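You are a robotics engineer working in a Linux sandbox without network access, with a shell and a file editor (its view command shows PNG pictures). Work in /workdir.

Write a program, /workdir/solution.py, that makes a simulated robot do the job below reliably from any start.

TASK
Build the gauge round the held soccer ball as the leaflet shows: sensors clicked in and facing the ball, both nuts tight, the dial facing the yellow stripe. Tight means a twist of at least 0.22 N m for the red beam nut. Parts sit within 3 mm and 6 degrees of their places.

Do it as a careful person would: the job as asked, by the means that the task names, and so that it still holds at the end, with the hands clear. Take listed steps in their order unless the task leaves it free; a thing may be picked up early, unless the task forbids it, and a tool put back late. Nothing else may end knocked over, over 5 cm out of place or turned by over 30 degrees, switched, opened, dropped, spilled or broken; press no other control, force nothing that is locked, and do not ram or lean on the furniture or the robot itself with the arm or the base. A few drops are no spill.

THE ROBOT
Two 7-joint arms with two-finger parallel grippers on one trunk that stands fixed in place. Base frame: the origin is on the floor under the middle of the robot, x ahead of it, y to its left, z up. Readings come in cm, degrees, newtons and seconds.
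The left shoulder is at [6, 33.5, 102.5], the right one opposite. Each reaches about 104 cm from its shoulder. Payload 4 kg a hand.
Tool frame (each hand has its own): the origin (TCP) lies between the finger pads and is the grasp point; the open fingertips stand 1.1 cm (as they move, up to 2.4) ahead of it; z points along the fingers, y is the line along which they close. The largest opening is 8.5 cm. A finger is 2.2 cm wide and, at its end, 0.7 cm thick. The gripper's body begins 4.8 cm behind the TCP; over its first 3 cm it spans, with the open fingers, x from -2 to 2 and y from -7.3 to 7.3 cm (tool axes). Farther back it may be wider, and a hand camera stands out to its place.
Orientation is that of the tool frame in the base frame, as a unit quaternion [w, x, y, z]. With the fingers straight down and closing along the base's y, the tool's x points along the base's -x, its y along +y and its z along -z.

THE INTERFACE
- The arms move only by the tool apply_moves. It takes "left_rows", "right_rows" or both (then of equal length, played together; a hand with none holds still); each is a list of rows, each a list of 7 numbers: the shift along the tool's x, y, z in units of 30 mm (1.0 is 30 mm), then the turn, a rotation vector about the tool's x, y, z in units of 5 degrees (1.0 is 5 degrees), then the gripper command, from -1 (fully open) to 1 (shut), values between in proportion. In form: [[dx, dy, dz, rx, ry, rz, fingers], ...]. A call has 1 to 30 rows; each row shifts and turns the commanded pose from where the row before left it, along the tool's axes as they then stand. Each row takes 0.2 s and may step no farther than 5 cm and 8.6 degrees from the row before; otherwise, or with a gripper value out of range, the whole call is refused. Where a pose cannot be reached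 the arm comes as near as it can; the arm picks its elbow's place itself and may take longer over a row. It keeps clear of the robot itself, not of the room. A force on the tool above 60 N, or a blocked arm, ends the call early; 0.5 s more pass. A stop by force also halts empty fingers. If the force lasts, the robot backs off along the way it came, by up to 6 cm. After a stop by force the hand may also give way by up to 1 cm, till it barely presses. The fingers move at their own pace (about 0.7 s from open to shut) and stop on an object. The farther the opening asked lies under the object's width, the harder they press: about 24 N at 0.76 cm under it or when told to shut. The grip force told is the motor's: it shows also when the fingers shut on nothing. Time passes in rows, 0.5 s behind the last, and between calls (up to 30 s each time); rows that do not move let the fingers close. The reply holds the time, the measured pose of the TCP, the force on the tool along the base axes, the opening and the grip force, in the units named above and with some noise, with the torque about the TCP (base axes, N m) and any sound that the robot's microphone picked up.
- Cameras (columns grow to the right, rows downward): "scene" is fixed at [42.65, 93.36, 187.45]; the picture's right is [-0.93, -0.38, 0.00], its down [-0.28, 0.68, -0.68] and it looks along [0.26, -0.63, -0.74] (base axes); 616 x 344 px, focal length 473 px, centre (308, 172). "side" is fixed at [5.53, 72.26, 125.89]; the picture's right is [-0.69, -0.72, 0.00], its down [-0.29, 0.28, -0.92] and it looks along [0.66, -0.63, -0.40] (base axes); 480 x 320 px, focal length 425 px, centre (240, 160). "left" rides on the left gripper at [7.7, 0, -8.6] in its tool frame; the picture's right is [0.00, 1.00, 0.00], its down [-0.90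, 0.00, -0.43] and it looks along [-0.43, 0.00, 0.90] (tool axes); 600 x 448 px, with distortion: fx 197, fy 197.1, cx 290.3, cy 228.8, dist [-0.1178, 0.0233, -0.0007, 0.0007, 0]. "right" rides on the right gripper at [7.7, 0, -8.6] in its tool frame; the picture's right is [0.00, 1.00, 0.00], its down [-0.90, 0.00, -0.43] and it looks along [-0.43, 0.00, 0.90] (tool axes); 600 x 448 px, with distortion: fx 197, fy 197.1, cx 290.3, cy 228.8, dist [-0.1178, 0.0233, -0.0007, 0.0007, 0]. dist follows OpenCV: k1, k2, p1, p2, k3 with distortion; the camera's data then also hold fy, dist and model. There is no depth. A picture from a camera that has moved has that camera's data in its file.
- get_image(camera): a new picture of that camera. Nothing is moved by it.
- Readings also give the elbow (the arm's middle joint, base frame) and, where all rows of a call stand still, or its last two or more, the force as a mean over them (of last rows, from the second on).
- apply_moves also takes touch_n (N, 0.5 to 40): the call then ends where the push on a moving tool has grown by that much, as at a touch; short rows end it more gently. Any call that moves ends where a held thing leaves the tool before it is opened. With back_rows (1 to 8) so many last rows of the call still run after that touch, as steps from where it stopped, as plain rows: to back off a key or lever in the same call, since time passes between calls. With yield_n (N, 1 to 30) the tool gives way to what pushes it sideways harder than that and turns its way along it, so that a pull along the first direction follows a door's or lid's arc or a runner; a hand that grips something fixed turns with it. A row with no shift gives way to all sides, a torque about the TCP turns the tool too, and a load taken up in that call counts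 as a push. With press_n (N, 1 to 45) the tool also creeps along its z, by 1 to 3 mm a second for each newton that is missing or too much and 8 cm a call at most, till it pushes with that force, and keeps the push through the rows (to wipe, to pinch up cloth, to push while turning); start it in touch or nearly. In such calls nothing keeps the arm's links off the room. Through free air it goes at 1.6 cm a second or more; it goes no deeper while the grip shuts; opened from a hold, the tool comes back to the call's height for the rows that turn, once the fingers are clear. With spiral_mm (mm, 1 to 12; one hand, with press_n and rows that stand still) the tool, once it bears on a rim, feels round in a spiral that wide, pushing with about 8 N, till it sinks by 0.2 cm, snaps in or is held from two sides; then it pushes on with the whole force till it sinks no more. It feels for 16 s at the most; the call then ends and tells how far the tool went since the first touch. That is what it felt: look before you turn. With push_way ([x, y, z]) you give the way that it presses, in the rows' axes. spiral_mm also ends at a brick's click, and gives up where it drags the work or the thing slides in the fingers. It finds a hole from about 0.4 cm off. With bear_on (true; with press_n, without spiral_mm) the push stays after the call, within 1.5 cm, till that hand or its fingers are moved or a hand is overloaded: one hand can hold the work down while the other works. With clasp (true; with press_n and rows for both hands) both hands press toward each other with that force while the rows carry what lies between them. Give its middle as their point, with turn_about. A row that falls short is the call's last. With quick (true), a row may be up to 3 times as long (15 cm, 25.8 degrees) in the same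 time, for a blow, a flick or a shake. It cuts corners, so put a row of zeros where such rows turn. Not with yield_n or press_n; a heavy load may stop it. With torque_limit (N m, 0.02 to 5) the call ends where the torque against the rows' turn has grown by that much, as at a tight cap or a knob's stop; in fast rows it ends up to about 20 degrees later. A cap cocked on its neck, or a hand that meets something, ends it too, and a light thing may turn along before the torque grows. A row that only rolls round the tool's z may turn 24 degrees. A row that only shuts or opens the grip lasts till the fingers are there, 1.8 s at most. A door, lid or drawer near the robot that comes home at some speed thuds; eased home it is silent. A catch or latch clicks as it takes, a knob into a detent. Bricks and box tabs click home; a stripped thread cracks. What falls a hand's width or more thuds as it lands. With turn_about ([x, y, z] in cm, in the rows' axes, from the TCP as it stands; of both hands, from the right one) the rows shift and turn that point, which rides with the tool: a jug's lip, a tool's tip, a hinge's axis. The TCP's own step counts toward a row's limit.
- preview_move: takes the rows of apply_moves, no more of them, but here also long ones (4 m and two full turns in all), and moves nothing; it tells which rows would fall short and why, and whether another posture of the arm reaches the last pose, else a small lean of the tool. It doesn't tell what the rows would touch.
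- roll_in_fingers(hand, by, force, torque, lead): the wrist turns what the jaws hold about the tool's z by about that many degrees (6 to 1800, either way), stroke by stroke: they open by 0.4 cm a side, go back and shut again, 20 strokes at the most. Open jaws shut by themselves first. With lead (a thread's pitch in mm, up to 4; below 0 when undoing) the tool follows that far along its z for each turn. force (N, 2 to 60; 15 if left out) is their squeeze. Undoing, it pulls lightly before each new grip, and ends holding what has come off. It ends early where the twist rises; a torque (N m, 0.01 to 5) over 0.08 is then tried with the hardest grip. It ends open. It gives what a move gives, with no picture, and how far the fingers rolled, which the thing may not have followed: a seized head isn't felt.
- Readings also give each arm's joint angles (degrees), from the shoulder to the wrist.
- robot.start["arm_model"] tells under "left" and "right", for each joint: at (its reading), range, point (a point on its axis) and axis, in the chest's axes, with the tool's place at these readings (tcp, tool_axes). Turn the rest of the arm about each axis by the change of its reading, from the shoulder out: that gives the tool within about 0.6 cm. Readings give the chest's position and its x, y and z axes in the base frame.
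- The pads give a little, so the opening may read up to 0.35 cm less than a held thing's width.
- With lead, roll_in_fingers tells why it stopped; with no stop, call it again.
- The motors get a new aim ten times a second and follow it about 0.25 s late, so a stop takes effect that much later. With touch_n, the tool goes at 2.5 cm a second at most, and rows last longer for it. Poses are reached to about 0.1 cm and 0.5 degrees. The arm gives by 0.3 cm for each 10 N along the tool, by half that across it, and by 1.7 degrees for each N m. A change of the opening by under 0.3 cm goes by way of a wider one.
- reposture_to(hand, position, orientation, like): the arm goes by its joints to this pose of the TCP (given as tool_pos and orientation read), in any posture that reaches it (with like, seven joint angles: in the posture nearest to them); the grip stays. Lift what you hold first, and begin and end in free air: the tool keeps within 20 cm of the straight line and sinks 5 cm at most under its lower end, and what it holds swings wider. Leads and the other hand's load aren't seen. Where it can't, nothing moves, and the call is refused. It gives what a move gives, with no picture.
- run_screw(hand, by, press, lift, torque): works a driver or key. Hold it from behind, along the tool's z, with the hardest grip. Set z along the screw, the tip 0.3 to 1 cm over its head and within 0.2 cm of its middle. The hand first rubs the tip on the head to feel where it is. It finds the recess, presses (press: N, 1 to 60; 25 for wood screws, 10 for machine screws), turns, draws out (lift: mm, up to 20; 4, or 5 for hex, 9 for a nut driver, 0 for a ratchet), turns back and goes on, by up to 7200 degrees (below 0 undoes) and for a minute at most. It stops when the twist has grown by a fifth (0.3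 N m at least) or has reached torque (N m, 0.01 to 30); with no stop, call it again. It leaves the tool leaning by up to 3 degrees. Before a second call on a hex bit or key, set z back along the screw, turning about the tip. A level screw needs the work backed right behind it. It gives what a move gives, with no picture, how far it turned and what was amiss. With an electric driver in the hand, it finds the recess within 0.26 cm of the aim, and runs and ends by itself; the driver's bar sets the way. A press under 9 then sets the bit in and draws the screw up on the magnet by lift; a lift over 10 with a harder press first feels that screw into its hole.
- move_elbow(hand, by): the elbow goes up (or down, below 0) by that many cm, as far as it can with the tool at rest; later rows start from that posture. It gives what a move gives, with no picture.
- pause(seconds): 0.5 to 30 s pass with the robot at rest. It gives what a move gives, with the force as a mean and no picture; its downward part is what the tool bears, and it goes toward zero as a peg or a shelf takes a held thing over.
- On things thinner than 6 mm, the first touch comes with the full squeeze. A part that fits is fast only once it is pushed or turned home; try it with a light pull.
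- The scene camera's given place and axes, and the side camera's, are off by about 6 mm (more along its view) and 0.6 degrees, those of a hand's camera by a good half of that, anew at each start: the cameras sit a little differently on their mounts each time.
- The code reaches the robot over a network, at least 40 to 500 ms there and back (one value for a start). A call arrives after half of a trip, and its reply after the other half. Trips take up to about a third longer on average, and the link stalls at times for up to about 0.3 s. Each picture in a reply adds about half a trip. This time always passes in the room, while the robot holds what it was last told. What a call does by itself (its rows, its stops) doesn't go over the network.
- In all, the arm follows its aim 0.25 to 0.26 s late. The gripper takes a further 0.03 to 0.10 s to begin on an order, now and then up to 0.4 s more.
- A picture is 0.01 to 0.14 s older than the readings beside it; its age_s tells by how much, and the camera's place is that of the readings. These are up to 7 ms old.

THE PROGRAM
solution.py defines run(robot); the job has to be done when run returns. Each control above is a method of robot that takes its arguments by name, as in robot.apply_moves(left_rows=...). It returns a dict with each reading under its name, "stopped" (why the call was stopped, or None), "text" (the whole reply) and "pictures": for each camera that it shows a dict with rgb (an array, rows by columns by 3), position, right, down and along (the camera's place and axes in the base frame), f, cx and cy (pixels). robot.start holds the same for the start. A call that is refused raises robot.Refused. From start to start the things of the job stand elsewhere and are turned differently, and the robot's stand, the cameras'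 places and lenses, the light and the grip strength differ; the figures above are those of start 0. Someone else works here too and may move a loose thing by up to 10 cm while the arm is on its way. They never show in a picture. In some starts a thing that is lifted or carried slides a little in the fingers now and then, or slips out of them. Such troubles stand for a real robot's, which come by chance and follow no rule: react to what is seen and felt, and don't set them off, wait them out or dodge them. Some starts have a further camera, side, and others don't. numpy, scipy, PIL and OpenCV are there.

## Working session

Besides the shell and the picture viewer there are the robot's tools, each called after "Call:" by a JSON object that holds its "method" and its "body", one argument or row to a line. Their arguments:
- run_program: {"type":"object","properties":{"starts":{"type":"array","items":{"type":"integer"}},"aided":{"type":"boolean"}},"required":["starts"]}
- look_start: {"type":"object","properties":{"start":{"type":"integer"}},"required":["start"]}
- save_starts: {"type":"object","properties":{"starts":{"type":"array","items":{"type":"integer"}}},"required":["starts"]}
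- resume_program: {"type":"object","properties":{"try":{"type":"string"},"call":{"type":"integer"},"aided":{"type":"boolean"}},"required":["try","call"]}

Start 0 reads:
time: 0.0
left_tool_pos: [42.55, 17.44, 106.61]
left_orientation: [0.0, 0.0, 1.0, 0.0]
left_wrist_force: [0.2, 0.2, -0.7]
left_wrist_torque: [-0.03, 0.02, 0.03]
left_gripper_width: 8.54
left_grasp_force: 0.0
left_joint angles: [-5.3, 15.6, -37.2, 88.0, 9.5, 79.6, 147.4]
left_elbow: [17.08, 34.57, 143.43]
right_tool_pos: [43.34, -15.39, 112.27]
right_orientation: [0.0, 0.0, 1.0, 0.0]
right_wrist_force: [0.1, 0.5, -0.7]
right_wrist_torque: [0.02, 0.0, 0.04]
right_gripper_width: 8.52
right_grasp_force: 0.1
right_joint angles: [0.4, 16.6, -34.9, 75.8, 9.4, 90.4, 145.8]
right_elbow: [17.87, -33.52, 143.13]
chest position: [-0.03, 0.01, 102.49]
chest axes: [[1.0, -0.0004, 0.0], [0.0004, 1.0, 0.0], [0.0, 0.0, 1.0]]
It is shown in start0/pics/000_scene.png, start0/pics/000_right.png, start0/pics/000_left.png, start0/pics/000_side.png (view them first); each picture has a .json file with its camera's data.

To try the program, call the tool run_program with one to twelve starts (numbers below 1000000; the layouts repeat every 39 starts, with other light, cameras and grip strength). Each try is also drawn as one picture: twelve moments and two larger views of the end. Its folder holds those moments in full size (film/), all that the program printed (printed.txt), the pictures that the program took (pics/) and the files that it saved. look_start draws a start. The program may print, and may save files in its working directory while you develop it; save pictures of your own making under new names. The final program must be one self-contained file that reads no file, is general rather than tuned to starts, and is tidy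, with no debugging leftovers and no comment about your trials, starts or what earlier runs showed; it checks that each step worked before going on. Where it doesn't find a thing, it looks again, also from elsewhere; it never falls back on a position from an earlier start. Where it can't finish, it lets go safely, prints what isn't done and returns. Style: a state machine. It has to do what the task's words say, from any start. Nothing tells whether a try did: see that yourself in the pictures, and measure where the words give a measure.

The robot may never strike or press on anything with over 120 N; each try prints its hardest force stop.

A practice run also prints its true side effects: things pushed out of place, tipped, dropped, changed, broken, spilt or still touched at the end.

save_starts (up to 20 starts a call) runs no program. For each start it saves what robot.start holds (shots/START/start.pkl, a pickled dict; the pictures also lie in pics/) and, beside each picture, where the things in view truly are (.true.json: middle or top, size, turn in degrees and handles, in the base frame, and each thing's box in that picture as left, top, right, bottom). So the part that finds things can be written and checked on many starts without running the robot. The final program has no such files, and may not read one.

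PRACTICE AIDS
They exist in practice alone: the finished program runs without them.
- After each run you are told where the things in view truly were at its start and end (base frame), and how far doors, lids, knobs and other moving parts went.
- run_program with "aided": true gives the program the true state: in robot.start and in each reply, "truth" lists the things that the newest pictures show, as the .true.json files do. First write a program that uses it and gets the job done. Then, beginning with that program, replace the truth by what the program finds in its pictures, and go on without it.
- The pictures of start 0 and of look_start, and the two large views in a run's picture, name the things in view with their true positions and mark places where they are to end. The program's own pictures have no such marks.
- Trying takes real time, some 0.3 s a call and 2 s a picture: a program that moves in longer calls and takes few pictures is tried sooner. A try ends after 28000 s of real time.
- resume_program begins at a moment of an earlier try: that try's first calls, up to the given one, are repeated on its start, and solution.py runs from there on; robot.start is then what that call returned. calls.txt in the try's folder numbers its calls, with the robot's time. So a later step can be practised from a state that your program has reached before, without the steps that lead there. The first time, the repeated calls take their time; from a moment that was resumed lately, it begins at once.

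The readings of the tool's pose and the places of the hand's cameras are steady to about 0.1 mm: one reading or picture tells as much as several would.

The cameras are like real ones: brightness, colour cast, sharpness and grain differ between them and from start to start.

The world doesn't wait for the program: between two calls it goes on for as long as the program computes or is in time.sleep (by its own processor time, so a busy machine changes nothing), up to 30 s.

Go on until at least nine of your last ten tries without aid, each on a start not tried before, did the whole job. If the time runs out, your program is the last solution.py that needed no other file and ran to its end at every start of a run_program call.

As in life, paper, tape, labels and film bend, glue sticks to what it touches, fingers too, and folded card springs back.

```bash
cd /workdir; ls -laR . | head -50; cat start0/pics/*.json; nproc; free -g; python3 -V
```

```text
.:
total 16
drwxr-xr-x  4 agent agent 4096 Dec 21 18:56 .
drwxr-xr-x 22 root  root  4096 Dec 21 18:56 ..
drwxr-xr-x  2 agent agent 4096 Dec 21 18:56 pics
drwxr-xr-x  3 agent agent 4096 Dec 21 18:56 start0

./pics:
total 8
drwxr-xr-x 2 agent agent 4096 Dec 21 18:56 .
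drwxr-xr-x 4 agent agent 4096 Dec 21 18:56 ..

./start0:
total 12
drwxr-xr-x 3 agent agent 4096 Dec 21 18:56 .
drwxr-xr-x 4 agent agent 4096 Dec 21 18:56 ..
drwxr-xr-x 2 agent agent 4096 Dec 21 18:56 pics

./start0/pics:
total 1180
drwxr-xr-x 2 agent agent   4096 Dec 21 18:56 .
drwxr-xr-x 3 agent agent   4096 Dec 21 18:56 ..
-rw-r--r-- 1 agent agent    274 Jan  1  1970 000_left.json
-rw-r--r-- 1 agent agent 321718 Jan  1  1970 000_left.png
-rw-r--r-- 1 agent agent    274 Jan  1  1970 000_right.json
-rw-r--r-- 1 agent agent 312450 Jan  1  1970 000_right.png
-rw-r--r-- 1 agent agent    197 Jan  1  1970 000_scene.json
-rw-r--r-- 1 agent agent 297272 Jan  1  1970 000_scene.png
-rw-r--r-- 1 agent agent    196 Jan  1  1970 000_side.json
-rw-r--r-- 1 agent agent 242110 Jan  1  1970 000_side.png
{"position": [34.92, 17.49, 115.21], "right": [0.0007, 1.0, -0.0007], "down": [0.9027, -0.0004, 0.4304], "along": [0.4304, -0.0009, -0.9027], "f": 197.0, "cx": 290.3, "cy": 228.8, "fy": 197.1, "dist": [-0.1178, 0.0233, -0.0007, 0.0007, 0], "model": "radial", "age_s": 0.027}{"position": [35.69, -15.34, 120.93], "right": [0.0005, 1.0, -0.0009], "down": [0.9025, -0.0001, 0.4306], "along": [0.4306, -0.001, -0.9025], "f": 197.0, "cx": 290.3, "cy": 228.8, "fy": 197.1, "dist": [-0.1178, 0.0233, -0.0007, 0.0007, 0], "model": "radial", "age_s": 0.027}{"position": [42.65, 93.36, 187.45], "right": [-0.9253, -0.3792, 0.0], "down": [-0.2794, 0.6817, -0.6762], "along": [0.2564, -0.6257, -0.7368], "f": 472.6, "cx": 308.0, "cy": 172.0, "age_s": 0.043}{"position": [5.53, 72.26, 125.89], "right": [-0.6901, -0.7238, 0.0], "down": [-0.2908, 0.2773, -0.9157], "along": [0.6628, -0.6319, -0.4018], "f": 425.3, "cx": 240.0, "cy": 160.0, "age_s": 0.049}2
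               total        used        free      shared  buff/cache   available
Mem:               3           0           3           0           0           3
Swap:              0           0           0
Python 3.13.15
```

View /workdir/start0/pics/000_scene.png

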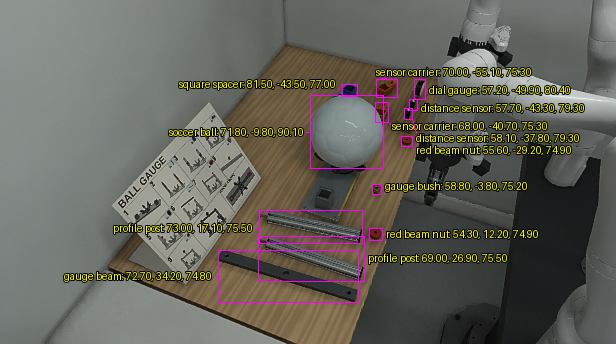

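View /workdir/start0/pics/000_right.png

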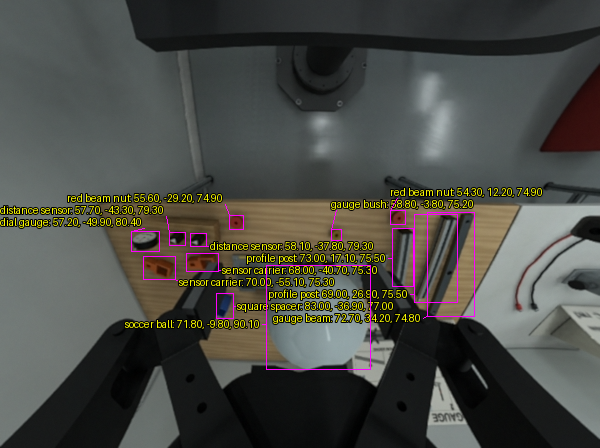

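View /workdir/start0/pics/000_left.png

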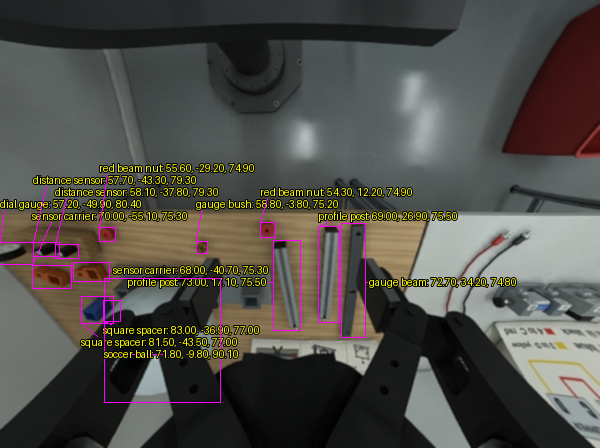

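View /workdir/start0/pics/000_side.png

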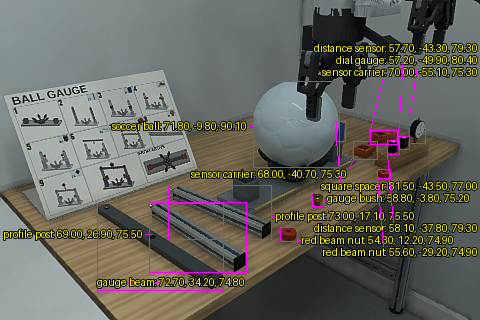

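Call:
{"method": "save_starts", "body": {
  "starts": [0,1,2,3,4,5,6,7,8,9,10,11,12,13,14,15,16,17,18,19]
}}

```text
shots/0: start.pkl, pics/000_scene.true.json, pics/000_right.true.json, pics/000_left.true.json, pics/000_side.true.json
shots/1: start.pkl, pics/000_scene.true.json, pics/000_right.true.json, pics/000_left.true.json, pics/000_side.true.json
shots/2: start.pkl, pics/000_scene.true.json, pics/000_right.true.json, pics/000_left.true.json, pics/000_side.true.json
shots/3: start.pkl, pics/000_scene.true.json, pics/000_right.true.json, pics/000_left.true.json, pics/000_side.true.json
shots/4: start.pkl, pics/000_scene.true.json, pics/000_right.true.json, pics/000_left.true.json, pics/000_side.true.json
shots/5: start.pkl, pics/000_scene.true.json, pics/000_right.true.json, pics/000_left.true.json, pics/000_side.true.json
shots/6: start.pkl, pics/000_scene.true.json, pics/000_right.true.json, pics/000_left.true.json, pics/000_side.true.json
shots/7: start.pkl, pics/000_scene.true.json, pics/000_right.true.json, pics/000_left.true.json, pics/000_side.true.json
shots/8: start.pkl, pics/000_scene.true.json, pics/000_right.true.json, pics/000_left.true.json, pics/000_side.true.json
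shots/9: start.pkl, pics/000_scene.true.json, pics/000_right.true.json, pics/000_left.true.json, pics/000_side.true.json
shots/10: start.pkl, pics/000_scene.true.json, pics/000_right.true.json, pics/000_left.true.json, pics/000_side.true.json
shots/11: start.pkl, pics/000_scene.true.json, pics/000_right.true.json, pics/000_left.true.json, pics/000_side.true.json
shots/12: start.pkl, pics/000_scene.true.json, pics/000_right.true.json, pics/000_left.true.json, pics/000_side.true.json
shots/13: start.pkl, pics/000_scene.true.json, pics/000_right.true.json, pics/000_left.true.json, pics/000_side.true.json
shots/14: start.pkl, pics/000_scene.true.json, pics/000_right.true.json, pics/000_left.true.json, pics/000_side.true.json
shots/15: start.pkl, pics/000_scene.true.json, pics/000_right.true.json, pics/000_left.true.json, pics/000_side.true.json
shots/16: start.pkl, pics/000_scene.true.json, pics/000_right.true.json, pics/000_left.true.json, pics/000_side.true.json
shots/17: start.pkl, pics/000_scene.true.json, pics/000_right.true.json, pics/000_left.true.json, pics/000_side.true.json
shots/18: start.pkl, pics/000_scene.true.json, pics/000_right.true.json, pics/000_left.true.json, pics/000_side.true.json
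shots/19: start.pkl, pics/000_scene.true.json, pics/000_right.true.json, pics/000_left.true.json, pics/000_side.true.json
```

```bash
cd /workdir; ls -R shots | head -40; ls pics | head -20; pip list 2>/dev/null
```

```text
shots:
0
1
10
11
12
13
14
15
16
17
18
19
2
3
4
5
6
7
8
9

shots/0:
pics
start.pkl

shots/0/pics:
000_left.json
000_left.png
000_left.true.json
000_right.json
000_right.png
000_right.true.json
000_scene.json
000_scene.png
000_scene.true.json
000_side.json
000_side.png
000_side.true.json
```

```bash
cd /workdir; cat shots/0/pics/000_scene.true.json; echo; cat shots/0/pics/000_right.true.json | head -c 3000; echo; python3 -c "
import pickle
d=pickle.load(open('shots/0/start.pkl','rb'))
for k,v in d.items():
    if k=='pictures':
        for c,p in v.items(): print(c,{a:(b if a!='rgb' else b.shape) for a,b in p.items()})
    else: print(k,v)
import numpy, scipy, cv2, PIL
print(numpy.__version__, scipy.__version__, cv2.__version__, PIL.__version__)
"; which gcc g++ cc; python3 -c "import matplotlib" ; python3 -c "import numba"; python3 -c "import torch"
```

```text
{"time_s": 0.0, "things": [{"name": "profile post", "centre": [73.0, 17.1, 75.5], "size": [3.0, 3.0, 30.6], "yaw": -82.0, "tilt": 90, "foot_top_z": [74.0, 77.0], "box": [259, 210, 362, 243]}, {"name": "square spacer", "centre": [83.0, -36.9, 77.0], "size": [4.0, 4.0, 6.0], "yaw": -119.0, "tilt": 0, "foot_top_z": [74.0, 80.0]}, {"name": "sensor carrier", "centre": [68.0, -40.7, 75.3], "size": [8.0, 4.4, 2.6], "yaw": -87.0, "tilt": 0, "foot_top_z": [74.0, 76.6], "box": [375, 102, 388, 122]}, {"name": "profile post", "centre": [69.0, 26.9, 75.5], "size": [3.0, 3.0, 30.6], "yaw": -89.0, "tilt": 90, "foot_top_z": [74.0, 77.0], "box": [258, 236, 364, 281]}, {"name": "square spacer", "centre": [81.5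, -43.5, 77.0], "size": [4.0, 4.0, 6.0], "yaw": -100.0, "tilt": 0, "foot_top_z": [74.0, 80.0], "box": [342, 84, 357, 96]}, {"name": "sensor carrier", "centre": [70.0, -55.1, 75.3], "size": [8.0, 4.4, 2.6], "yaw": -115.0, "tilt": 0, "foot_top_z": [74.0, 76.6], "box": [376, 79, 397, 97]}, {"name": "gauge beam", "centre": [72.7, 34.2, 74.8], "size": [39.0, 3.0, 1.6], "yaw": 4.0, "tilt": 0, "foot_top_z": [74.0, 75.6], "box": [218, 250, 358, 302]}, {"name": "gauge bush", "centre": [58.8, -3.8, 75.2], "size": [2.6, 2.6, 2.4], "yaw": -112.0, "tilt": 0, "foot_top_z": [74.0, 76.4], "box": [372, 184, 381, 194]}, {"name": "dial gauge", "centre": [57.2, -49.9, 80.4], "size": [5.6, 2.0, 11.7], "yaw": -94.0, "tilt": 1, "foot_top_z": [74.6, 86.3], "box": [414, 79, 425, 99]}, {"name": "distance sensor", "centre": [58.1, -37.8, 79.3], "size": [2.4, 1.8, 4.2], "yaw": -94.0, "tilt": 0, "foot_top_z": [77.2, 81.4], "box": [404, 108, 412, 119]}, {"name": "red beam nut", "centre": [54.3, 12.2, 74.9], "size": [3.4, 3.4, 1.8], "yaw": -88.0, "tilt": 0, "foot_top_z": [74.0, 75.8], "box": [369, 228, 382, 240]}, {"name": "distance sensor", "centre": [57.7, -43.3, 79.3], "size": [2.4, 1.8, 4.2], "yaw": -94.0, "tilt": 0, "foot_top_z": [77.2, 81.4], "box": [409, 99, 417, 110]}, {"name": "red beam nut", "centre": [55.6, -29.2, 74.9], "size": [3.4, 3.4, 1.8], "yaw": -75.0, "tilt": 0, "foot_top_z": [74.0, 75.8], "box": [401, 136, 412, 146]}, {"name": "soccer ball", "centre": [71.8, -9.8, 90.1], "size": [22.0, 22.0, 22.0], "yaw": 150.0, "tilt": 127, "foot_top_z": [74.5, 105.6], "box": [310, 95, 383, 168]}]}
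{"time_s": 0.0, "things": [{"name": "profile post", "centre": [73.0, 17.1, 75.5], "size": [3.0, 3.0, 30.6], "yaw": -82.0, "tilt": 90, "foot_top_z": [74.0, 77.0], "box": [392, 228, 413, 286]}, {"name": "square spacer", "centre": [83.0, -36.9, 77.0], "size": [4.0, 4.0, 6.0], "yaw": -119.0, "tilt": 0, "foot_top_z": [74.0, 80.0], "box": [216, 293, 233, 318]}, {"name": "sensor carrier", "centre": [68.0, -40.7, 75.3], "size": [8.0, 4.4, 2.6], "yaw": -87.0, "tilt": 0, "foot_top_z": [74.0, 76.6], "box": [186, 253, 218, 271]}, {"name": "profile post", "centre": [69.0, 26.9, 75.5], "size": [3.0, 3.0, 30.6], "yaw": -89.0, "tilt": 90, "foot_top_z": [74.0, 77.0], "box": [414, 214, 457, 302]}, {"name": "square spacer", "centre": [81.5, -43.5, 77.0], "size": [4.0, 4.0, 6.0], "yaw": -100.0, "tilt": 0, "foot_top_z": [74.0, 80.0]}, {"name": "sensor carrier", "centre": [70.0, -55.1, 75.3], "size": [8.0, 4.4, 2.6], "yaw": -115.0, "tilt": 0, "foot_top_z": [74.0, 76.6], "box": [143, 256, 175, 279]}, {"name": "gauge beam", "centre": [72.7, 34.2, 74.8], "size": [39.0, 3.0, 1.6], "yaw": 4.0, "tilt": 0, "foot_top_z": [74.0, 75.6], "box": [427, 212, 474, 316]}, {"name": "gauge bush", "centre": [58.8, -3.8, 75.2], "size": [2.6, 2.6, 2.4], "yaw": -112.0, "tilt": 0, "foot_top_z": [74.0, 76.4], "box": [331, 229, 341, 240]}, {"name": "dial gauge", "centre": [57.2, -49.9, 80.4], "size": [5.6, 2.0, 11.7], "yaw": -94.0, "tilt": 1, "foot_top_z": [74.6, 86.3], "box": [131, 231, 159, 251]}, {"name": "distance sensor", "centre": [58.1, -37.8, 79.3], "size": [2.4, 1.8, 4.2], "yaw": -94.0, "tilt": 0, "foot_top_z": [77.2, 81.4], "box": [190, 233, 206, 246]}, {"name": "red beam nut", "centre": [54.3, 12.2, 74.9], "size": [3.4, 3.4, 1.8], "yaw": -88.0, "tilt": 0, "foot_top_z": [74.0, 75.8], "box": [390, 210, 405,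 224]}, {"name": "distance sensor", "centre": [57.7, -43.3, 79.3], "size": [2.4, 1.8, 4.2], "yaw": -94.0, "tilt": 0, "foot_top_z": [77.2, 81.4], "box": [169, 232, 185, 245]}, {"name": "red beam nut", "centre": [55.6, -29.2, 74.9], "size": [3.4, 3.4, 1.8], "yaw": -75.0, "tilt": 0, "foot_top_z": [74.0, 75.8], "box": [229, 215, 243, 229]}, {"name": "soccer ball", "centre": [71.8, -9.8, 90.1], "size": [22.0, 22.0, 22.0], "yaw": 150.0, "tilt": 127, "foot_top_z": [74.5, 105.6], "box": [266, 265, 370, 369]}]}
stopped None
text time: 0.0
left_tool_pos: [42.55, 17.44, 106.61]
left_orientation: [0.0, 0.0, 1.0, 0.0]
left_wrist_force: [0.2, 0.2, -0.7]
left_wrist_torque: [-0.03, 0.02, 0.03]
left_gripper_width: 8.54
left_grasp_force: 0.0
left_joint angles: [-5.3, 15.6, -37.2, 88.0, 9.5, 79.6, 147.4]
left_elbow: [17.08, 34.57, 143.43]
right_tool_pos: [43.34, -15.39, 112.27]
right_orientation: [0.0, 0.0, 1.0, 0.0]
right_wrist_force: [0.1, 0.5, -0.7]
right_wrist_torque: [0.02, 0.0, 0.04]
right_gripper_width: 8.52
right_grasp_force: 0.1
right_joint angles: [0.4, 16.6, -34.9, 75.8, 9.4, 90.4, 145.8]
right_elbow: [17.87, -33.52, 143.13]
chest position: [-0.03, 0.01, 102.49]
chest axes: [[1.0, -0.0004, 0.0], [0.0004, 1.0, 0.0], [0.0, 0.0, 1.0]]
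time 0.0
left_tool_pos [42.55, 17.44, 106.61]
left_orientation [0.0, 0.0, 1.0, 0.0]
left_wrist_force [0.2, 0.2, -0.7]
left_wrist_torque [-0.03, 0.02, 0.03]
left_gripper_width 8.54
left_grasp_force 0.0
left_joint angles [-5.3, 15.6, -37.2, 88.0, 9.5, 79.6, 147.4]
left_elbow [17.08, 34.57, 143.43]
right_tool_pos [43.34, -15.39, 112.27]
right_orientation [0.0, 0.0, 1.0, 0.0]
right_wrist_force [0.1, 0.5, -0.7]
right_wrist_torque [0.02, 0.0, 0.04]
right_gripper_width 8.52
right_grasp_force 0.1
right_joint angles [0.4, 16.6, -34.9, 75.8, 9.4, 90.4, 145.8]
right_elbow [17.87, -33.52, 143.13]
chest position [-0.03, 0.01, 102.49]
chest axes [[1.0, -0.0004, 0.0], [0.0004, 1.0, 0.0], [0.0, 0.0, 1.0]]
scene {'position': array([ 42.65,  93.36, 187.45]), 'right': array([-0.9253, -0.3792,  0.    ]), 'down': array([-0.2794,  0.6817, -0.6762]), 'along': array([ 0.2564, -0.6257, -0.7368]), 'f': 472.6, 'cx': 308.0, 'cy': 172.0, 'age_s': 0.043, 'rgb': (344, 616, 3)}
right {'position': array([ 35.69, -15.34, 120.93]), 'right': array([ 5.e-04,  1.e+00, -9.e-04]), 'down': array([ 9.025e-01, -1.000e-04,  4.306e-01]), 'along': array([ 0.4306, -0.001 , -0.9025]), 'f': 197.0, 'cx': 290.3, 'cy': 228.8, 'fy': 197.1, 'dist': array([-0.1178,  0.0233, -0.0007,  0.0007,  0.    ]), 'model': 'radial', 'age_s': 0.027, 'rgb': (448, 600, 3)}
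left {'position': array([ 34.92,  17.49, 115.21]), 'right': array([ 7.e-04,  1.e+00, -7.e-04]), 'down': array([ 9.027e-01, -4.000e-04,  4.304e-01]), 'along': array([ 4.304e-01, -9.000e-04, -9.027e-01]), 'f': 197.0, 'cx': 290.3, 'cy': 228.8, 'fy': 197.1, 'dist': array([-0.1178,  0.0233, -0.0007,  0.0007,  0.    ]), 'model': 'radial', 'age_s': 0.027, 'rgb': (448, 600, 3)}
side {'position': array([  5.53,  72.26, 125.89]), 'right': array([-0.6901, -0.7238,  0.    ]), 'down': array([-0.2908,  0.2773, -0.9157]), 'along': array([ 0.6628, -0.6319, -0.4018]), 'f': 425.3, 'cx': 240.0, 'cy': 160.0, 'age_s': 0.049, 'rgb': (320, 480, 3)}
arm_model {'left': {'at': [-5.27, 15.58, -37.15, 88.0, 9.49, 79.61, 147.43], 'range': [[-175.0, 175.0], [-126.0, 126.0], [-175.0, 175.0], [2.0, 145.0], [-175.0, 175.0], [-117.0, 117.0], [-175.0, 175.0]], 'point': [[6.0, 33.0, -12.84], [5.95, 33.54, 0.0], [11.52, 34.69, 20.26], [16.83, 34.67, 40.63], [33.78, 23.09, 36.98], [42.55, 17.46, 35.07], [42.54, 17.44, 18.32]], 'axis': [[0.0, 0.0, -1.0], [-0.0918, 0.9958, 0.0], [0.2675, 0.0247, 0.9632], [0.5061, 0.8471, -0.1623], [0.8288, -0.5297, -0.1804], [0.5386, 0.8426, 0.0], [0.0, 0.0, -1.0]], 'slides': [False, False, False, False, False, False, False], 'tcp': [42.54, 17.44, 4.12], 'tool_axes': [[-1.0, 0.0003, 0.0], [0.0003, 1.0, 0.0], [0.0, 0.0, -1.0]]}, 'right': {'at': [0.44, 16.61, -34.9, 75.84, 9.41, 90.4, 145.84], 'range': [[-175.0, 175.0], [-126.0, 126.0], [-175.0, 175.0], [2.0, 145.0], [-175.0, 175.0], [-117.0, 117.0], [-175.0, 175.0]], 'point': [[6.0, -33.0, -12.84], [6.0, -33.54, 0.0], [12.02, -34.13, 20.16], [17.69, -33.56, 40.42], [34.58, -21.35, 40.68], [43.34, -15.39, 40.75], [43.33, -15.37, 24.0]], 'axis': [[0.0, 0.0, 1.0], [-0.0078, 1.0, 0.0], [-0.2859, -0.0022, -0.9583], [-0.5546, 0.8159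, 0.1636], [-0.8277, -0.5611, -0.0071], [-0.5612, 0.8277, 0.0], [-0.0001, 0.0, 1.0]], 'slides': [False, False, False, False, False, False, False], 'tcp': [43.33, -15.37, 9.8], 'tool_axes': [[-1.0, 0.0004, -0.0001], [0.0004, 1.0, 0.0], [0.0001, 0.0, -1.0]]}}
2.3.5 1.16.1 4.12.0 12.3.0which: no gcc in (/usr/local/sbin:/usr/local/bin:/usr/sbin:/usr/bin:/sbin:/bin)
which: no g++ in (/usr/local/sbin:/usr/local/bin:/usr/sbin:/usr/bin:/sbin:/bin)
which: no cc in (/usr/local/sbin:/usr/local/bin:/usr/sbin:/usr/bin:/sbin:/bin)
Traceback (most recent call last):
  File "<string>", line 1, in <module>
    import matplotlib
ModuleNotFoundError: No module named 'matplotlib'
Traceback (most recent call last):
  File "<string>", line 1, in <module>
    import numba
ModuleNotFoundError: No module named 'numba'
Traceback (most recent call last):
  File "<string>", line 1, in <module>
    import torch
ModuleNotFoundError: No module named 'torch'
```

```bash
cd /workdir; mkdir -p v; python3 -c "
from PIL import Image
im=Image.open('shots/0/pics/000_side.png'); im.resize((1440,960),Image.LANCZOS).save('v/a.png')
im=Image.open('shots/0/pics/000_scene.png').crop((90,40,450,344)); im.resize((1440,1216),Image.LANCZOS).save('v/b.png')
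"
```

```text
(no output)
```

View /workdir/v/a.png

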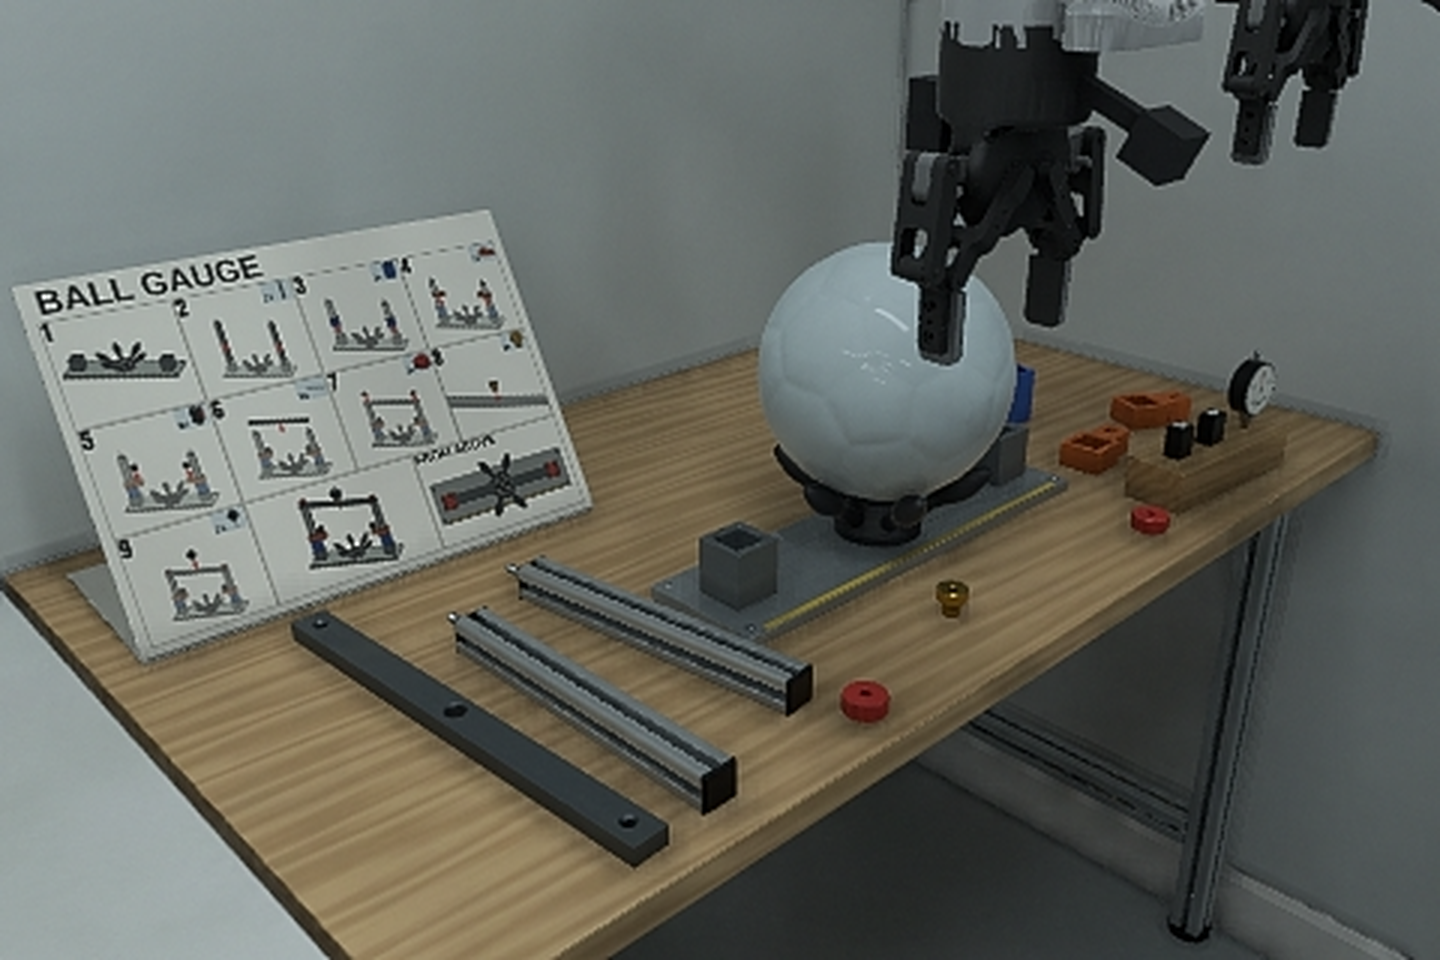

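View /workdir/v/b.png

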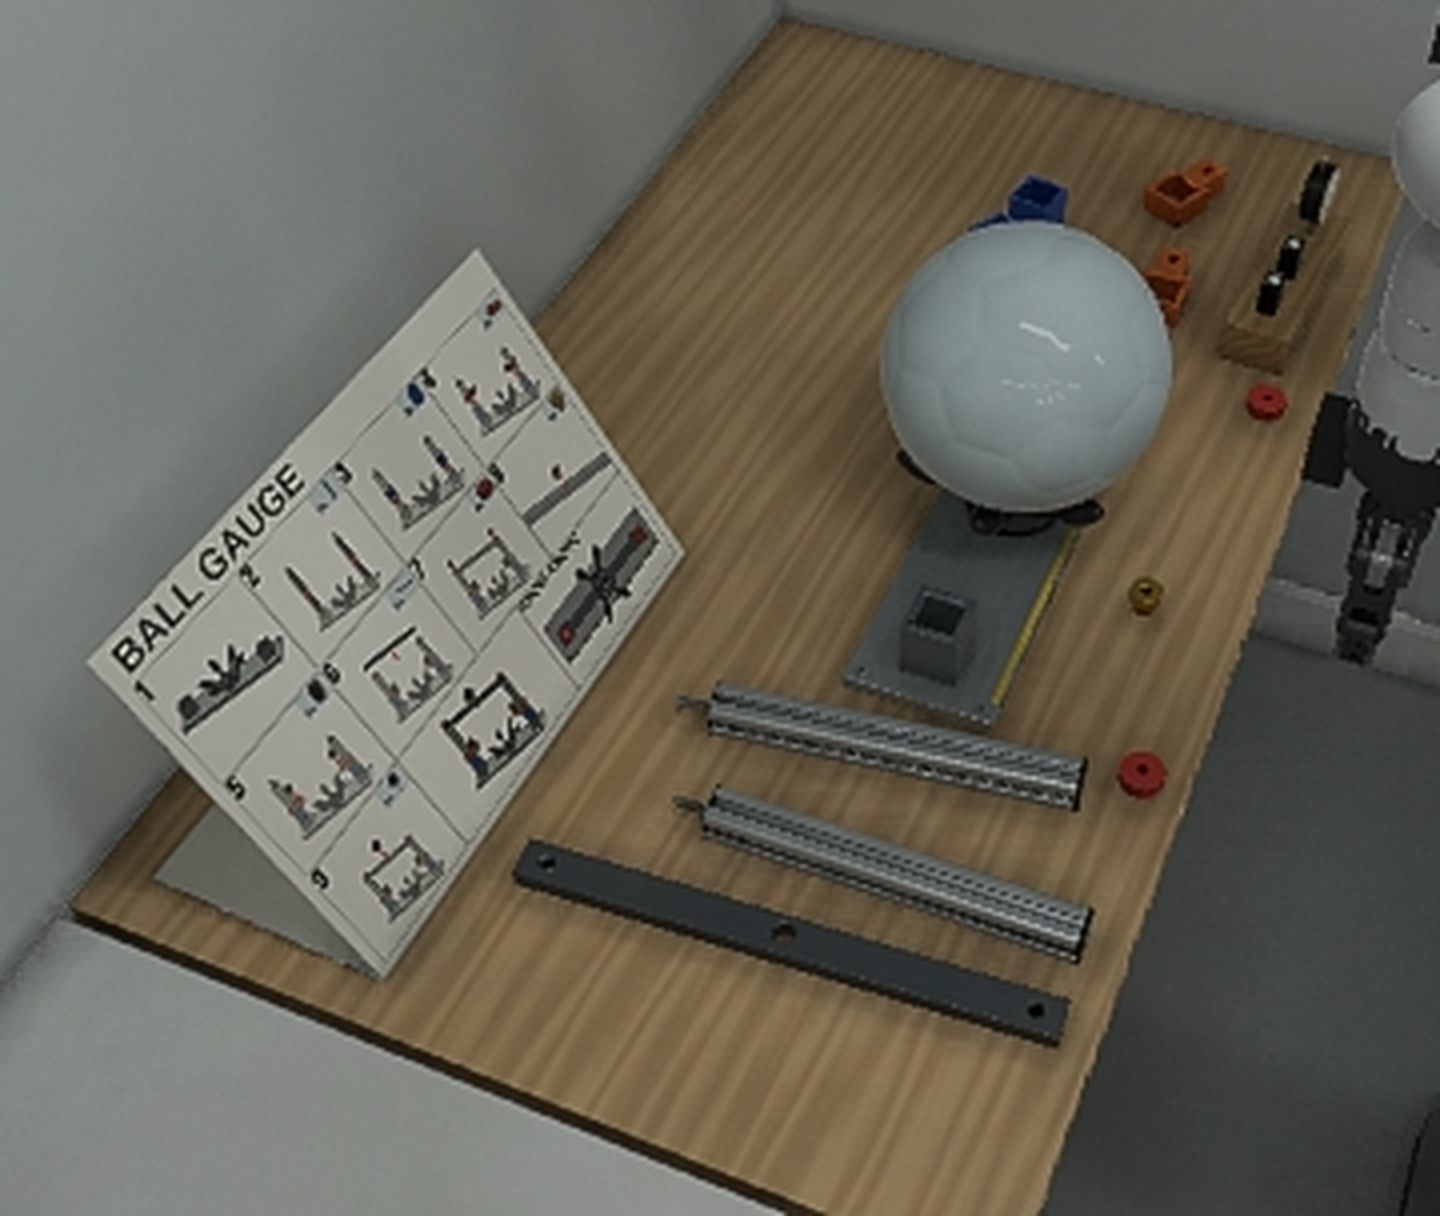

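Call:
{"method": "save_starts", "body": {
  "starts": [20,21,22,23,24,25,26,27,28,29,30,31,32,33,34,35,36,37,38]
}}

```text
shots/20: start.pkl, pics/000_scene.true.json, pics/000_right.true.json, pics/000_left.true.json, pics/000_side.true.json
shots/21: start.pkl, pics/000_scene.true.json, pics/000_right.true.json, pics/000_left.true.json, pics/000_side.true.json
shots/22: start.pkl, pics/000_scene.true.json, pics/000_right.true.json, pics/000_left.true.json, pics/000_side.true.json
shots/23: start.pkl, pics/000_scene.true.json, pics/000_right.true.json, pics/000_left.true.json, pics/000_side.true.json
shots/24: start.pkl, pics/000_scene.true.json, pics/000_right.true.json, pics/000_left.true.json, pics/000_side.true.json
shots/25: start.pkl, pics/000_scene.true.json, pics/000_right.true.json, pics/000_left.true.json, pics/000_side.true.json
shots/26: start.pkl, pics/000_scene.true.json, pics/000_right.true.json, pics/000_left.true.json, pics/000_side.true.json
shots/27: start.pkl, pics/000_scene.true.json, pics/000_right.true.json, pics/000_left.true.json, pics/000_side.true.json
shots/28: start.pkl, pics/000_scene.true.json, pics/000_right.true.json, pics/000_left.true.json, pics/000_side.true.json
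shots/29: start.pkl, pics/000_scene.true.json, pics/000_right.true.json, pics/000_left.true.json, pics/000_side.true.json
shots/30: start.pkl, pics/000_scene.true.json, pics/000_right.true.json, pics/000_left.true.json, pics/000_side.true.json
shots/31: start.pkl, pics/000_scene.true.json, pics/000_right.true.json, pics/000_left.true.json, pics/000_side.true.json
shots/32: start.pkl, pics/000_scene.true.json, pics/000_right.true.json, pics/000_left.true.json, pics/000_side.true.json
shots/33: start.pkl, pics/000_scene.true.json, pics/000_right.true.json, pics/000_left.true.json, pics/000_side.true.json
shots/34: start.pkl, pics/000_scene.true.json, pics/000_right.true.json, pics/000_left.true.json, pics/000_side.true.json
shots/35: start.pkl, pics/000_scene.true.json, pics/000_right.true.json, pics/000_left.true.json, pics/000_side.true.json
shots/36: start.pkl, pics/000_scene.true.json, pics/000_right.true.json, pics/000_left.true.json, pics/000_side.true.json
shots/37: start.pkl, pics/000_scene.true.json, pics/000_right.true.json, pics/000_left.true.json, pics/000_side.true.json
shots/38: start.pkl, pics/000_scene.true.json, pics/000_right.true.json, pics/000_left.true.json, pics/000_side.true.json
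```

```bash
cd /workdir; cat > tools.py <<'E'
import json,glob,pickle,os
import numpy as np
from PIL import Image, ImageDraw
def truth(s):
    T={}
    out=[]
    for f in glob.glob(f'/workdir/shots/{s}/pics/*.true.json'):
        for t in json.load(open(f))['things']:
            k=(t['name'],tuple(t['centre']))
            if k not in T: T[k]=t
    return list(T.values())
def sheet(files,cols,out,scale=1,labels=None):
    ims=[Image.open(f).convert('RGB') if isinstance(f,str) else (f if isinstance(f,Image.Image) else Image.fromarray(f)) for f in files]
    w=max(i.size[0] for i in ims);h=max(i.size[1] for i in ims)
    w=int(w*scale);h=int(h*scale)
    S=Image.new('RGB',(w*cols,h*((len(ims)+cols-1)//cols)))
    for k,i in enumerate(ims):
        i=i.resize((int(i.size[0]*scale),int(i.size[1]*scale)),Image.LANCZOS)
        if labels: ImageDraw.Draw(i).text((3,3),str(labels[k]),fill=(255,255,0))
        S.paste(i,((k%cols)*w,(k//cols)*h))
    S.save(out)
E
python3 -c "
from tools import *
sheet([f'shots/{s}/pics/000_scene.png' for s in range(1,13)],3,'v/a.png',labels=list(range(1,13)))
for s in range(20):
    d=pickle.load(open(f'shots/{s}/start.pkl','rb'))
    print('START',s,d['left_tool_pos'],d['right_tool_pos'],d['chest position'],list(d['pictures']), d['pictures']['left']['rgb'].shape,d['pictures']['left']['f'])
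    if s<5:
      for t in sorted(truth(s),key=lambda t:t['name']): print('  ',t['name'],t['centre'],t['size'],t['yaw'],t['tilt'])
"
```

```text
START 0 [42.55, 17.44, 106.61] [43.34, -15.39, 112.27] [-0.03, 0.01, 102.49] ['scene', 'right', 'left', 'side'] (448, 600, 3) 197.0
   dial gauge [57.2, -49.9, 80.4] [5.6, 2.0, 11.7] -94.0 1
   distance sensor [58.1, -37.8, 79.3] [2.4, 1.8, 4.2] -94.0 0
   distance sensor [57.7, -43.3, 79.3] [2.4, 1.8, 4.2] -94.0 0
   gauge beam [72.7, 34.2, 74.8] [39.0, 3.0, 1.6] 4.0 0
   gauge bush [58.8, -3.8, 75.2] [2.6, 2.6, 2.4] -112.0 0
   profile post [73.0, 17.1, 75.5] [3.0, 3.0, 30.6] -82.0 90
   profile post [69.0, 26.9, 75.5] [3.0, 3.0, 30.6] -89.0 90
   red beam nut [54.3, 12.2, 74.9] [3.4, 3.4, 1.8] -88.0 0
   red beam nut [55.6, -29.2, 74.9] [3.4, 3.4, 1.8] -75.0 0
   sensor carrier [68.0, -40.7, 75.3] [8.0, 4.4, 2.6] -87.0 0
   sensor carrier [70.0, -55.1, 75.3] [8.0, 4.4, 2.6] -115.0 0
   soccer ball [71.8, -9.8, 90.1] [22.0, 22.0, 22.0] 150.0 127
   square spacer [83.0, -36.9, 77.0] [4.0, 4.0, 6.0] -119.0 0
   square spacer [81.5, -43.5, 77.0] [4.0, 4.0, 6.0] -100.0 0
START 1 [43.93, 13.56, 111.67] [42.68, -17.14, 106.14] [-0.01, 0.0, 102.48] ['scene', 'right', 'left', 'side'] (448, 600, 3) 197.0
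   dial gauge [56.5, -49.3, 80.4] [5.6, 2.0, 11.7] -93.0 1
   distance sensor [57.0, -37.2, 79.3] [2.4, 1.8, 4.2] -93.0 0
   distance sensor [56.8, -42.7, 79.3] [2.4, 1.8, 4.2] -93.0 0
   gauge beam [75.9, 30.3, 74.8] [39.0, 3.0, 1.6] -2.0 0
   gauge block [56.7, -43.2, 76.1] [19.0, 6.0, 4.2] -93.0 0
   gauge bush [55.4, -8.0, 75.2] [2.6, 2.6, 2.4] -106.0 0
   profile post [71.8, 17.3, 75.5] [3.0, 3.0, 30.6] -83.0 90
   profile post [70.9, 23.9, 75.5] [3.0, 3.0, 30.6] -90.0 90
   red beam nut [58.7, 10.1, 74.9] [3.4, 3.4, 1.8] -84.0 0
   red beam nut [58.5, -29.2, 74.9] [3.4, 3.4, 1.8] -73.0 0
   sensor carrier [64.2, -37.4, 75.3] [8.0, 4.4, 2.6] -90.0 0
   sensor carrier [69.1, -54.5, 75.3] [8.0, 4.4, 2.6] -102.0 0
   soccer ball [71.8, -9.8, 90.1] [22.0, 22.0, 22.0] 150.0 127
   square spacer [84.4, -35.1, 77.0] [4.0, 4.0, 6.0] -103.0 0
   square spacer [70.2, -41.5, 77.0] [4.0, 4.0, 6.0] -92.0 0
START 2 [51.67, 16.79, 103.0] [43.02, -16.23, 105.52] [-0.01, 0.01, 102.5] ['scene', 'right', 'left', 'side'] (448, 600, 3) 197.0
   dial gauge [56.3, -54.7, 80.4] [5.6, 2.0, 11.7] -94.0 1
   distance sensor [57.0, -42.7, 79.3] [2.4, 1.8, 4.2] -94.0 0
   distance sensor [56.7, -48.2, 79.3] [2.4, 1.8, 4.2] -94.0 0
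   gauge beam [72.0, 35.9, 74.8] [39.0, 3.0, 1.6] -3.0 0
   gauge bush [59.4, 3.1, 75.2] [2.6, 2.6, 2.4] -105.0 0
   profile post [73.9, 16.7, 75.5] [3.0, 3.0, 30.6] -100.0 90
   profile post [69.6, 26.0, 75.5] [3.0, 3.0, 30.6] -95.0 90
   red beam nut [58.3, 9.2, 74.9] [3.4, 3.4, 1.8] -90.0 0
   red beam nut [58.0, -31.9, 74.9] [3.4, 3.4, 1.8] -126.0 0
   sensor carrier [68.1, -38.5, 75.3] [8.0, 4.4, 2.6] -84.0 0
   sensor carrier [74.4, -54.0, 75.3] [8.0, 4.4, 2.6] -80.0 0
   soccer ball [71.8, -9.8, 90.1] [22.0, 22.0, 22.0] 150.0 127
   square spacer [87.7, -32.1, 77.0] [4.0, 4.0, 6.0] -96.0 0
   square spacer [86.1, -40.3, 77.0] [4.0, 4.0, 6.0] -113.0 0
START 3 [42.68, 17.07, 108.86] [43.03, -16.25, 105.44] [-0.0, -0.0, 102.48] ['scene', 'right', 'left', 'side'] (448, 600, 3) 197.0
   dial gauge [58.1, -48.2, 80.4] [5.6, 2.0, 11.7] -84.0 1
   distance sensor [56.8, -36.2, 79.3] [2.4, 1.8, 4.2] -84.0 0
   distance sensor [57.4, -41.7, 79.3] [2.4, 1.8, 4.2] -84.0 0
   gauge beam [76.9, 32.2, 74.8] [39.0, 3.0, 1.6] -4.0 0
   gauge block [57.4, -42.2, 76.1] [19.0, 6.0, 4.2] -84.0 0
   gauge bush [56.3, 3.7, 75.2] [2.6, 2.6, 2.4] -108.0 0
   profile post [74.6, 19.1, 75.5] [3.0, 3.0, 30.6] -86.0 90
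   profile post [73.1, 24.9, 75.5] [3.0, 3.0, 30.6] -90.0 90
   red beam nut [56.2, 11.0, 74.9] [3.4, 3.4, 1.8] -111.0 0
   red beam nut [58.3, -28.8, 74.9] [3.4, 3.4, 1.8] -90.0 0
   sensor carrier [67.0, -38.3, 75.3] [8.0, 4.4, 2.6] -93.0 0
   sensor carrier [66.3, -49.9, 75.3] [8.0, 4.4, 2.6] -90.0 0
   soccer ball [71.8, -9.8, 90.1] [22.0, 22.0, 22.0] 150.0 127
   square spacer [80.2, -34.3, 77.0] [4.0, 4.0, 6.0] -60.0 0
   square spacer [87.7, -34.0, 77.0] [4.0, 4.0, 6.0] -121.0 0
START 4 [41.7, 19.36, 110.05] [47.92, -25.68, 105.87] [-0.03, 0.02, 102.49] ['scene', 'right', 'left', 'side'] (448, 600, 3) 197.0
   dial gauge [55.6, -53.8, 80.4] [5.6, 2.0, 11.7] -90.0 1
   distance sensor [55.5, -41.7, 79.3] [2.4, 1.8, 4.2] -90.0 0
   distance sensor [55.5, -47.2, 79.3] [2.4, 1.8, 4.2] -90.0 0
   gauge beam [76.2, 32.3, 74.8] [39.0, 3.0, 1.6] 5.0 0
   gauge block [55.5, -47.7, 76.1] [19.0, 6.0, 4.2] -90.0 0
   gauge bush [58.5, -9.9, 75.2] [2.6, 2.6, 2.4] -122.0 0
   profile post [73.8, 17.4, 75.5] [3.0, 3.0, 30.6] -85.0 90
   profile post [74.2, 25.7, 75.5] [3.0, 3.0, 30.6] -89.0 90
   red beam nut [58.1, 10.1, 74.9] [3.4, 3.4, 1.8] -97.0 0
   red beam nut [57.2, -33.9, 74.9] [3.4, 3.4, 1.8] -77.0 0
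   sensor carrier [66.2, -38.6, 75.3] [8.0, 4.4, 2.6] -84.0 0
   sensor carrier [64.3, -54.9, 75.3] [8.0, 4.4, 2.6] -110.0 0
   soccer ball [71.8, -9.8, 90.1] [22.0, 22.0, 22.0] 150.0 127
   square spacer [82.7, -32.1, 77.0] [4.0, 4.0, 6.0] -57.0 0
   square spacer [81.0, -47.6, 77.0] [4.0, 4.0, 6.0] -97.0 0
START 5 [43.94, 13.48, 105.65] [41.83, -19.14, 107.31] [-0.01, 0.01, 102.47] ['scene', 'right', 'left', 'side'] (448, 600, 3) 197.0
START 6 [48.6, 24.29, 105.69] [41.01, -20.83, 112.02] [0.01, -0.01, 102.46] ['scene', 'right', 'left', 'side'] (448, 600, 3) 197.0
START 7 [42.6, 17.3, 108.4] [49.67, -22.11, 101.77] [-0.01, 0.01, 102.47] ['scene', 'right', 'left', 'side'] (448, 600, 3) 197.0
START 8 [41.59, 19.6, 109.17] [50.87, -19.07, 102.98] [0.01, 0.0, 102.48] ['scene', 'right', 'left', 'side'] (448, 600, 3) 197.0
START 9 [48.82, 23.89, 105.56] [43.11, -16.07, 108.41] [0.0, -0.02, 102.47] ['scene', 'right', 'left', 'side'] (448, 600, 3) 197.0
START 10 [48.65, 24.22, 106.6] [47.94, -25.64, 105.93] [0.01, 0.0, 102.47] ['scene', 'right', 'left', 'side'] (448, 600, 3) 197.0
START 11 [42.05, 18.6, 108.96] [42.93, -16.5, 105.84] [-0.01, 0.01, 102.48] ['scene', 'right', 'left', 'side'] (448, 600, 3) 197.0
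START 12 [50.51, 20.04, 103.98] [51.43, -17.56, 102.5] [0.0, 0.0, 102.49] ['scene', 'right', 'left', 'side'] (448, 600, 3) 197.0
START 13 [42.93, 16.48, 108.65] [47.24, -26.88, 108.27] [0.02, -0.01, 102.5] ['scene', 'right', 'left', 'side'] (448, 600, 3) 197.0
START 14 [41.46, 19.87, 109.74] [51.47, -17.48, 101.83] [0.01, -0.0, 102.48] ['scene', 'right', 'left', 'side'] (448, 600, 3) 197.0
START 15 [43.99, 13.38, 105.54] [49.8, -21.8, 104.08] [0.0, -0.01, 102.46] ['scene', 'right', 'left', 'side'] (448, 600, 3) 197.0
START 16 [41.31, 20.19, 109.22] [48.89, -23.79, 101.64] [-0.01, 0.01, 102.49] ['scene', 'right', 'left', 'side'] (448, 600, 3) 197.0
START 17 [42.42, 17.75, 106.21] [41.41, -19.99, 108.8] [0.0, -0.01, 102.49] ['scene', 'right', 'left', 'side'] (448, 600, 3) 197.0
START 18 [48.43, 24.63, 106.62] [48.55, -24.44, 101.93] [-0.01, -0.02, 102.48] ['scene', 'right', 'left', 'side'] (448, 600, 3) 197.0
START 19 [48.65, 24.25, 101.87] [51.24, -18.09, 103.03] [-0.0, 0.01, 102.46] ['scene', 'right', 'left', 'side'] (448, 600, 3) 197.0
```

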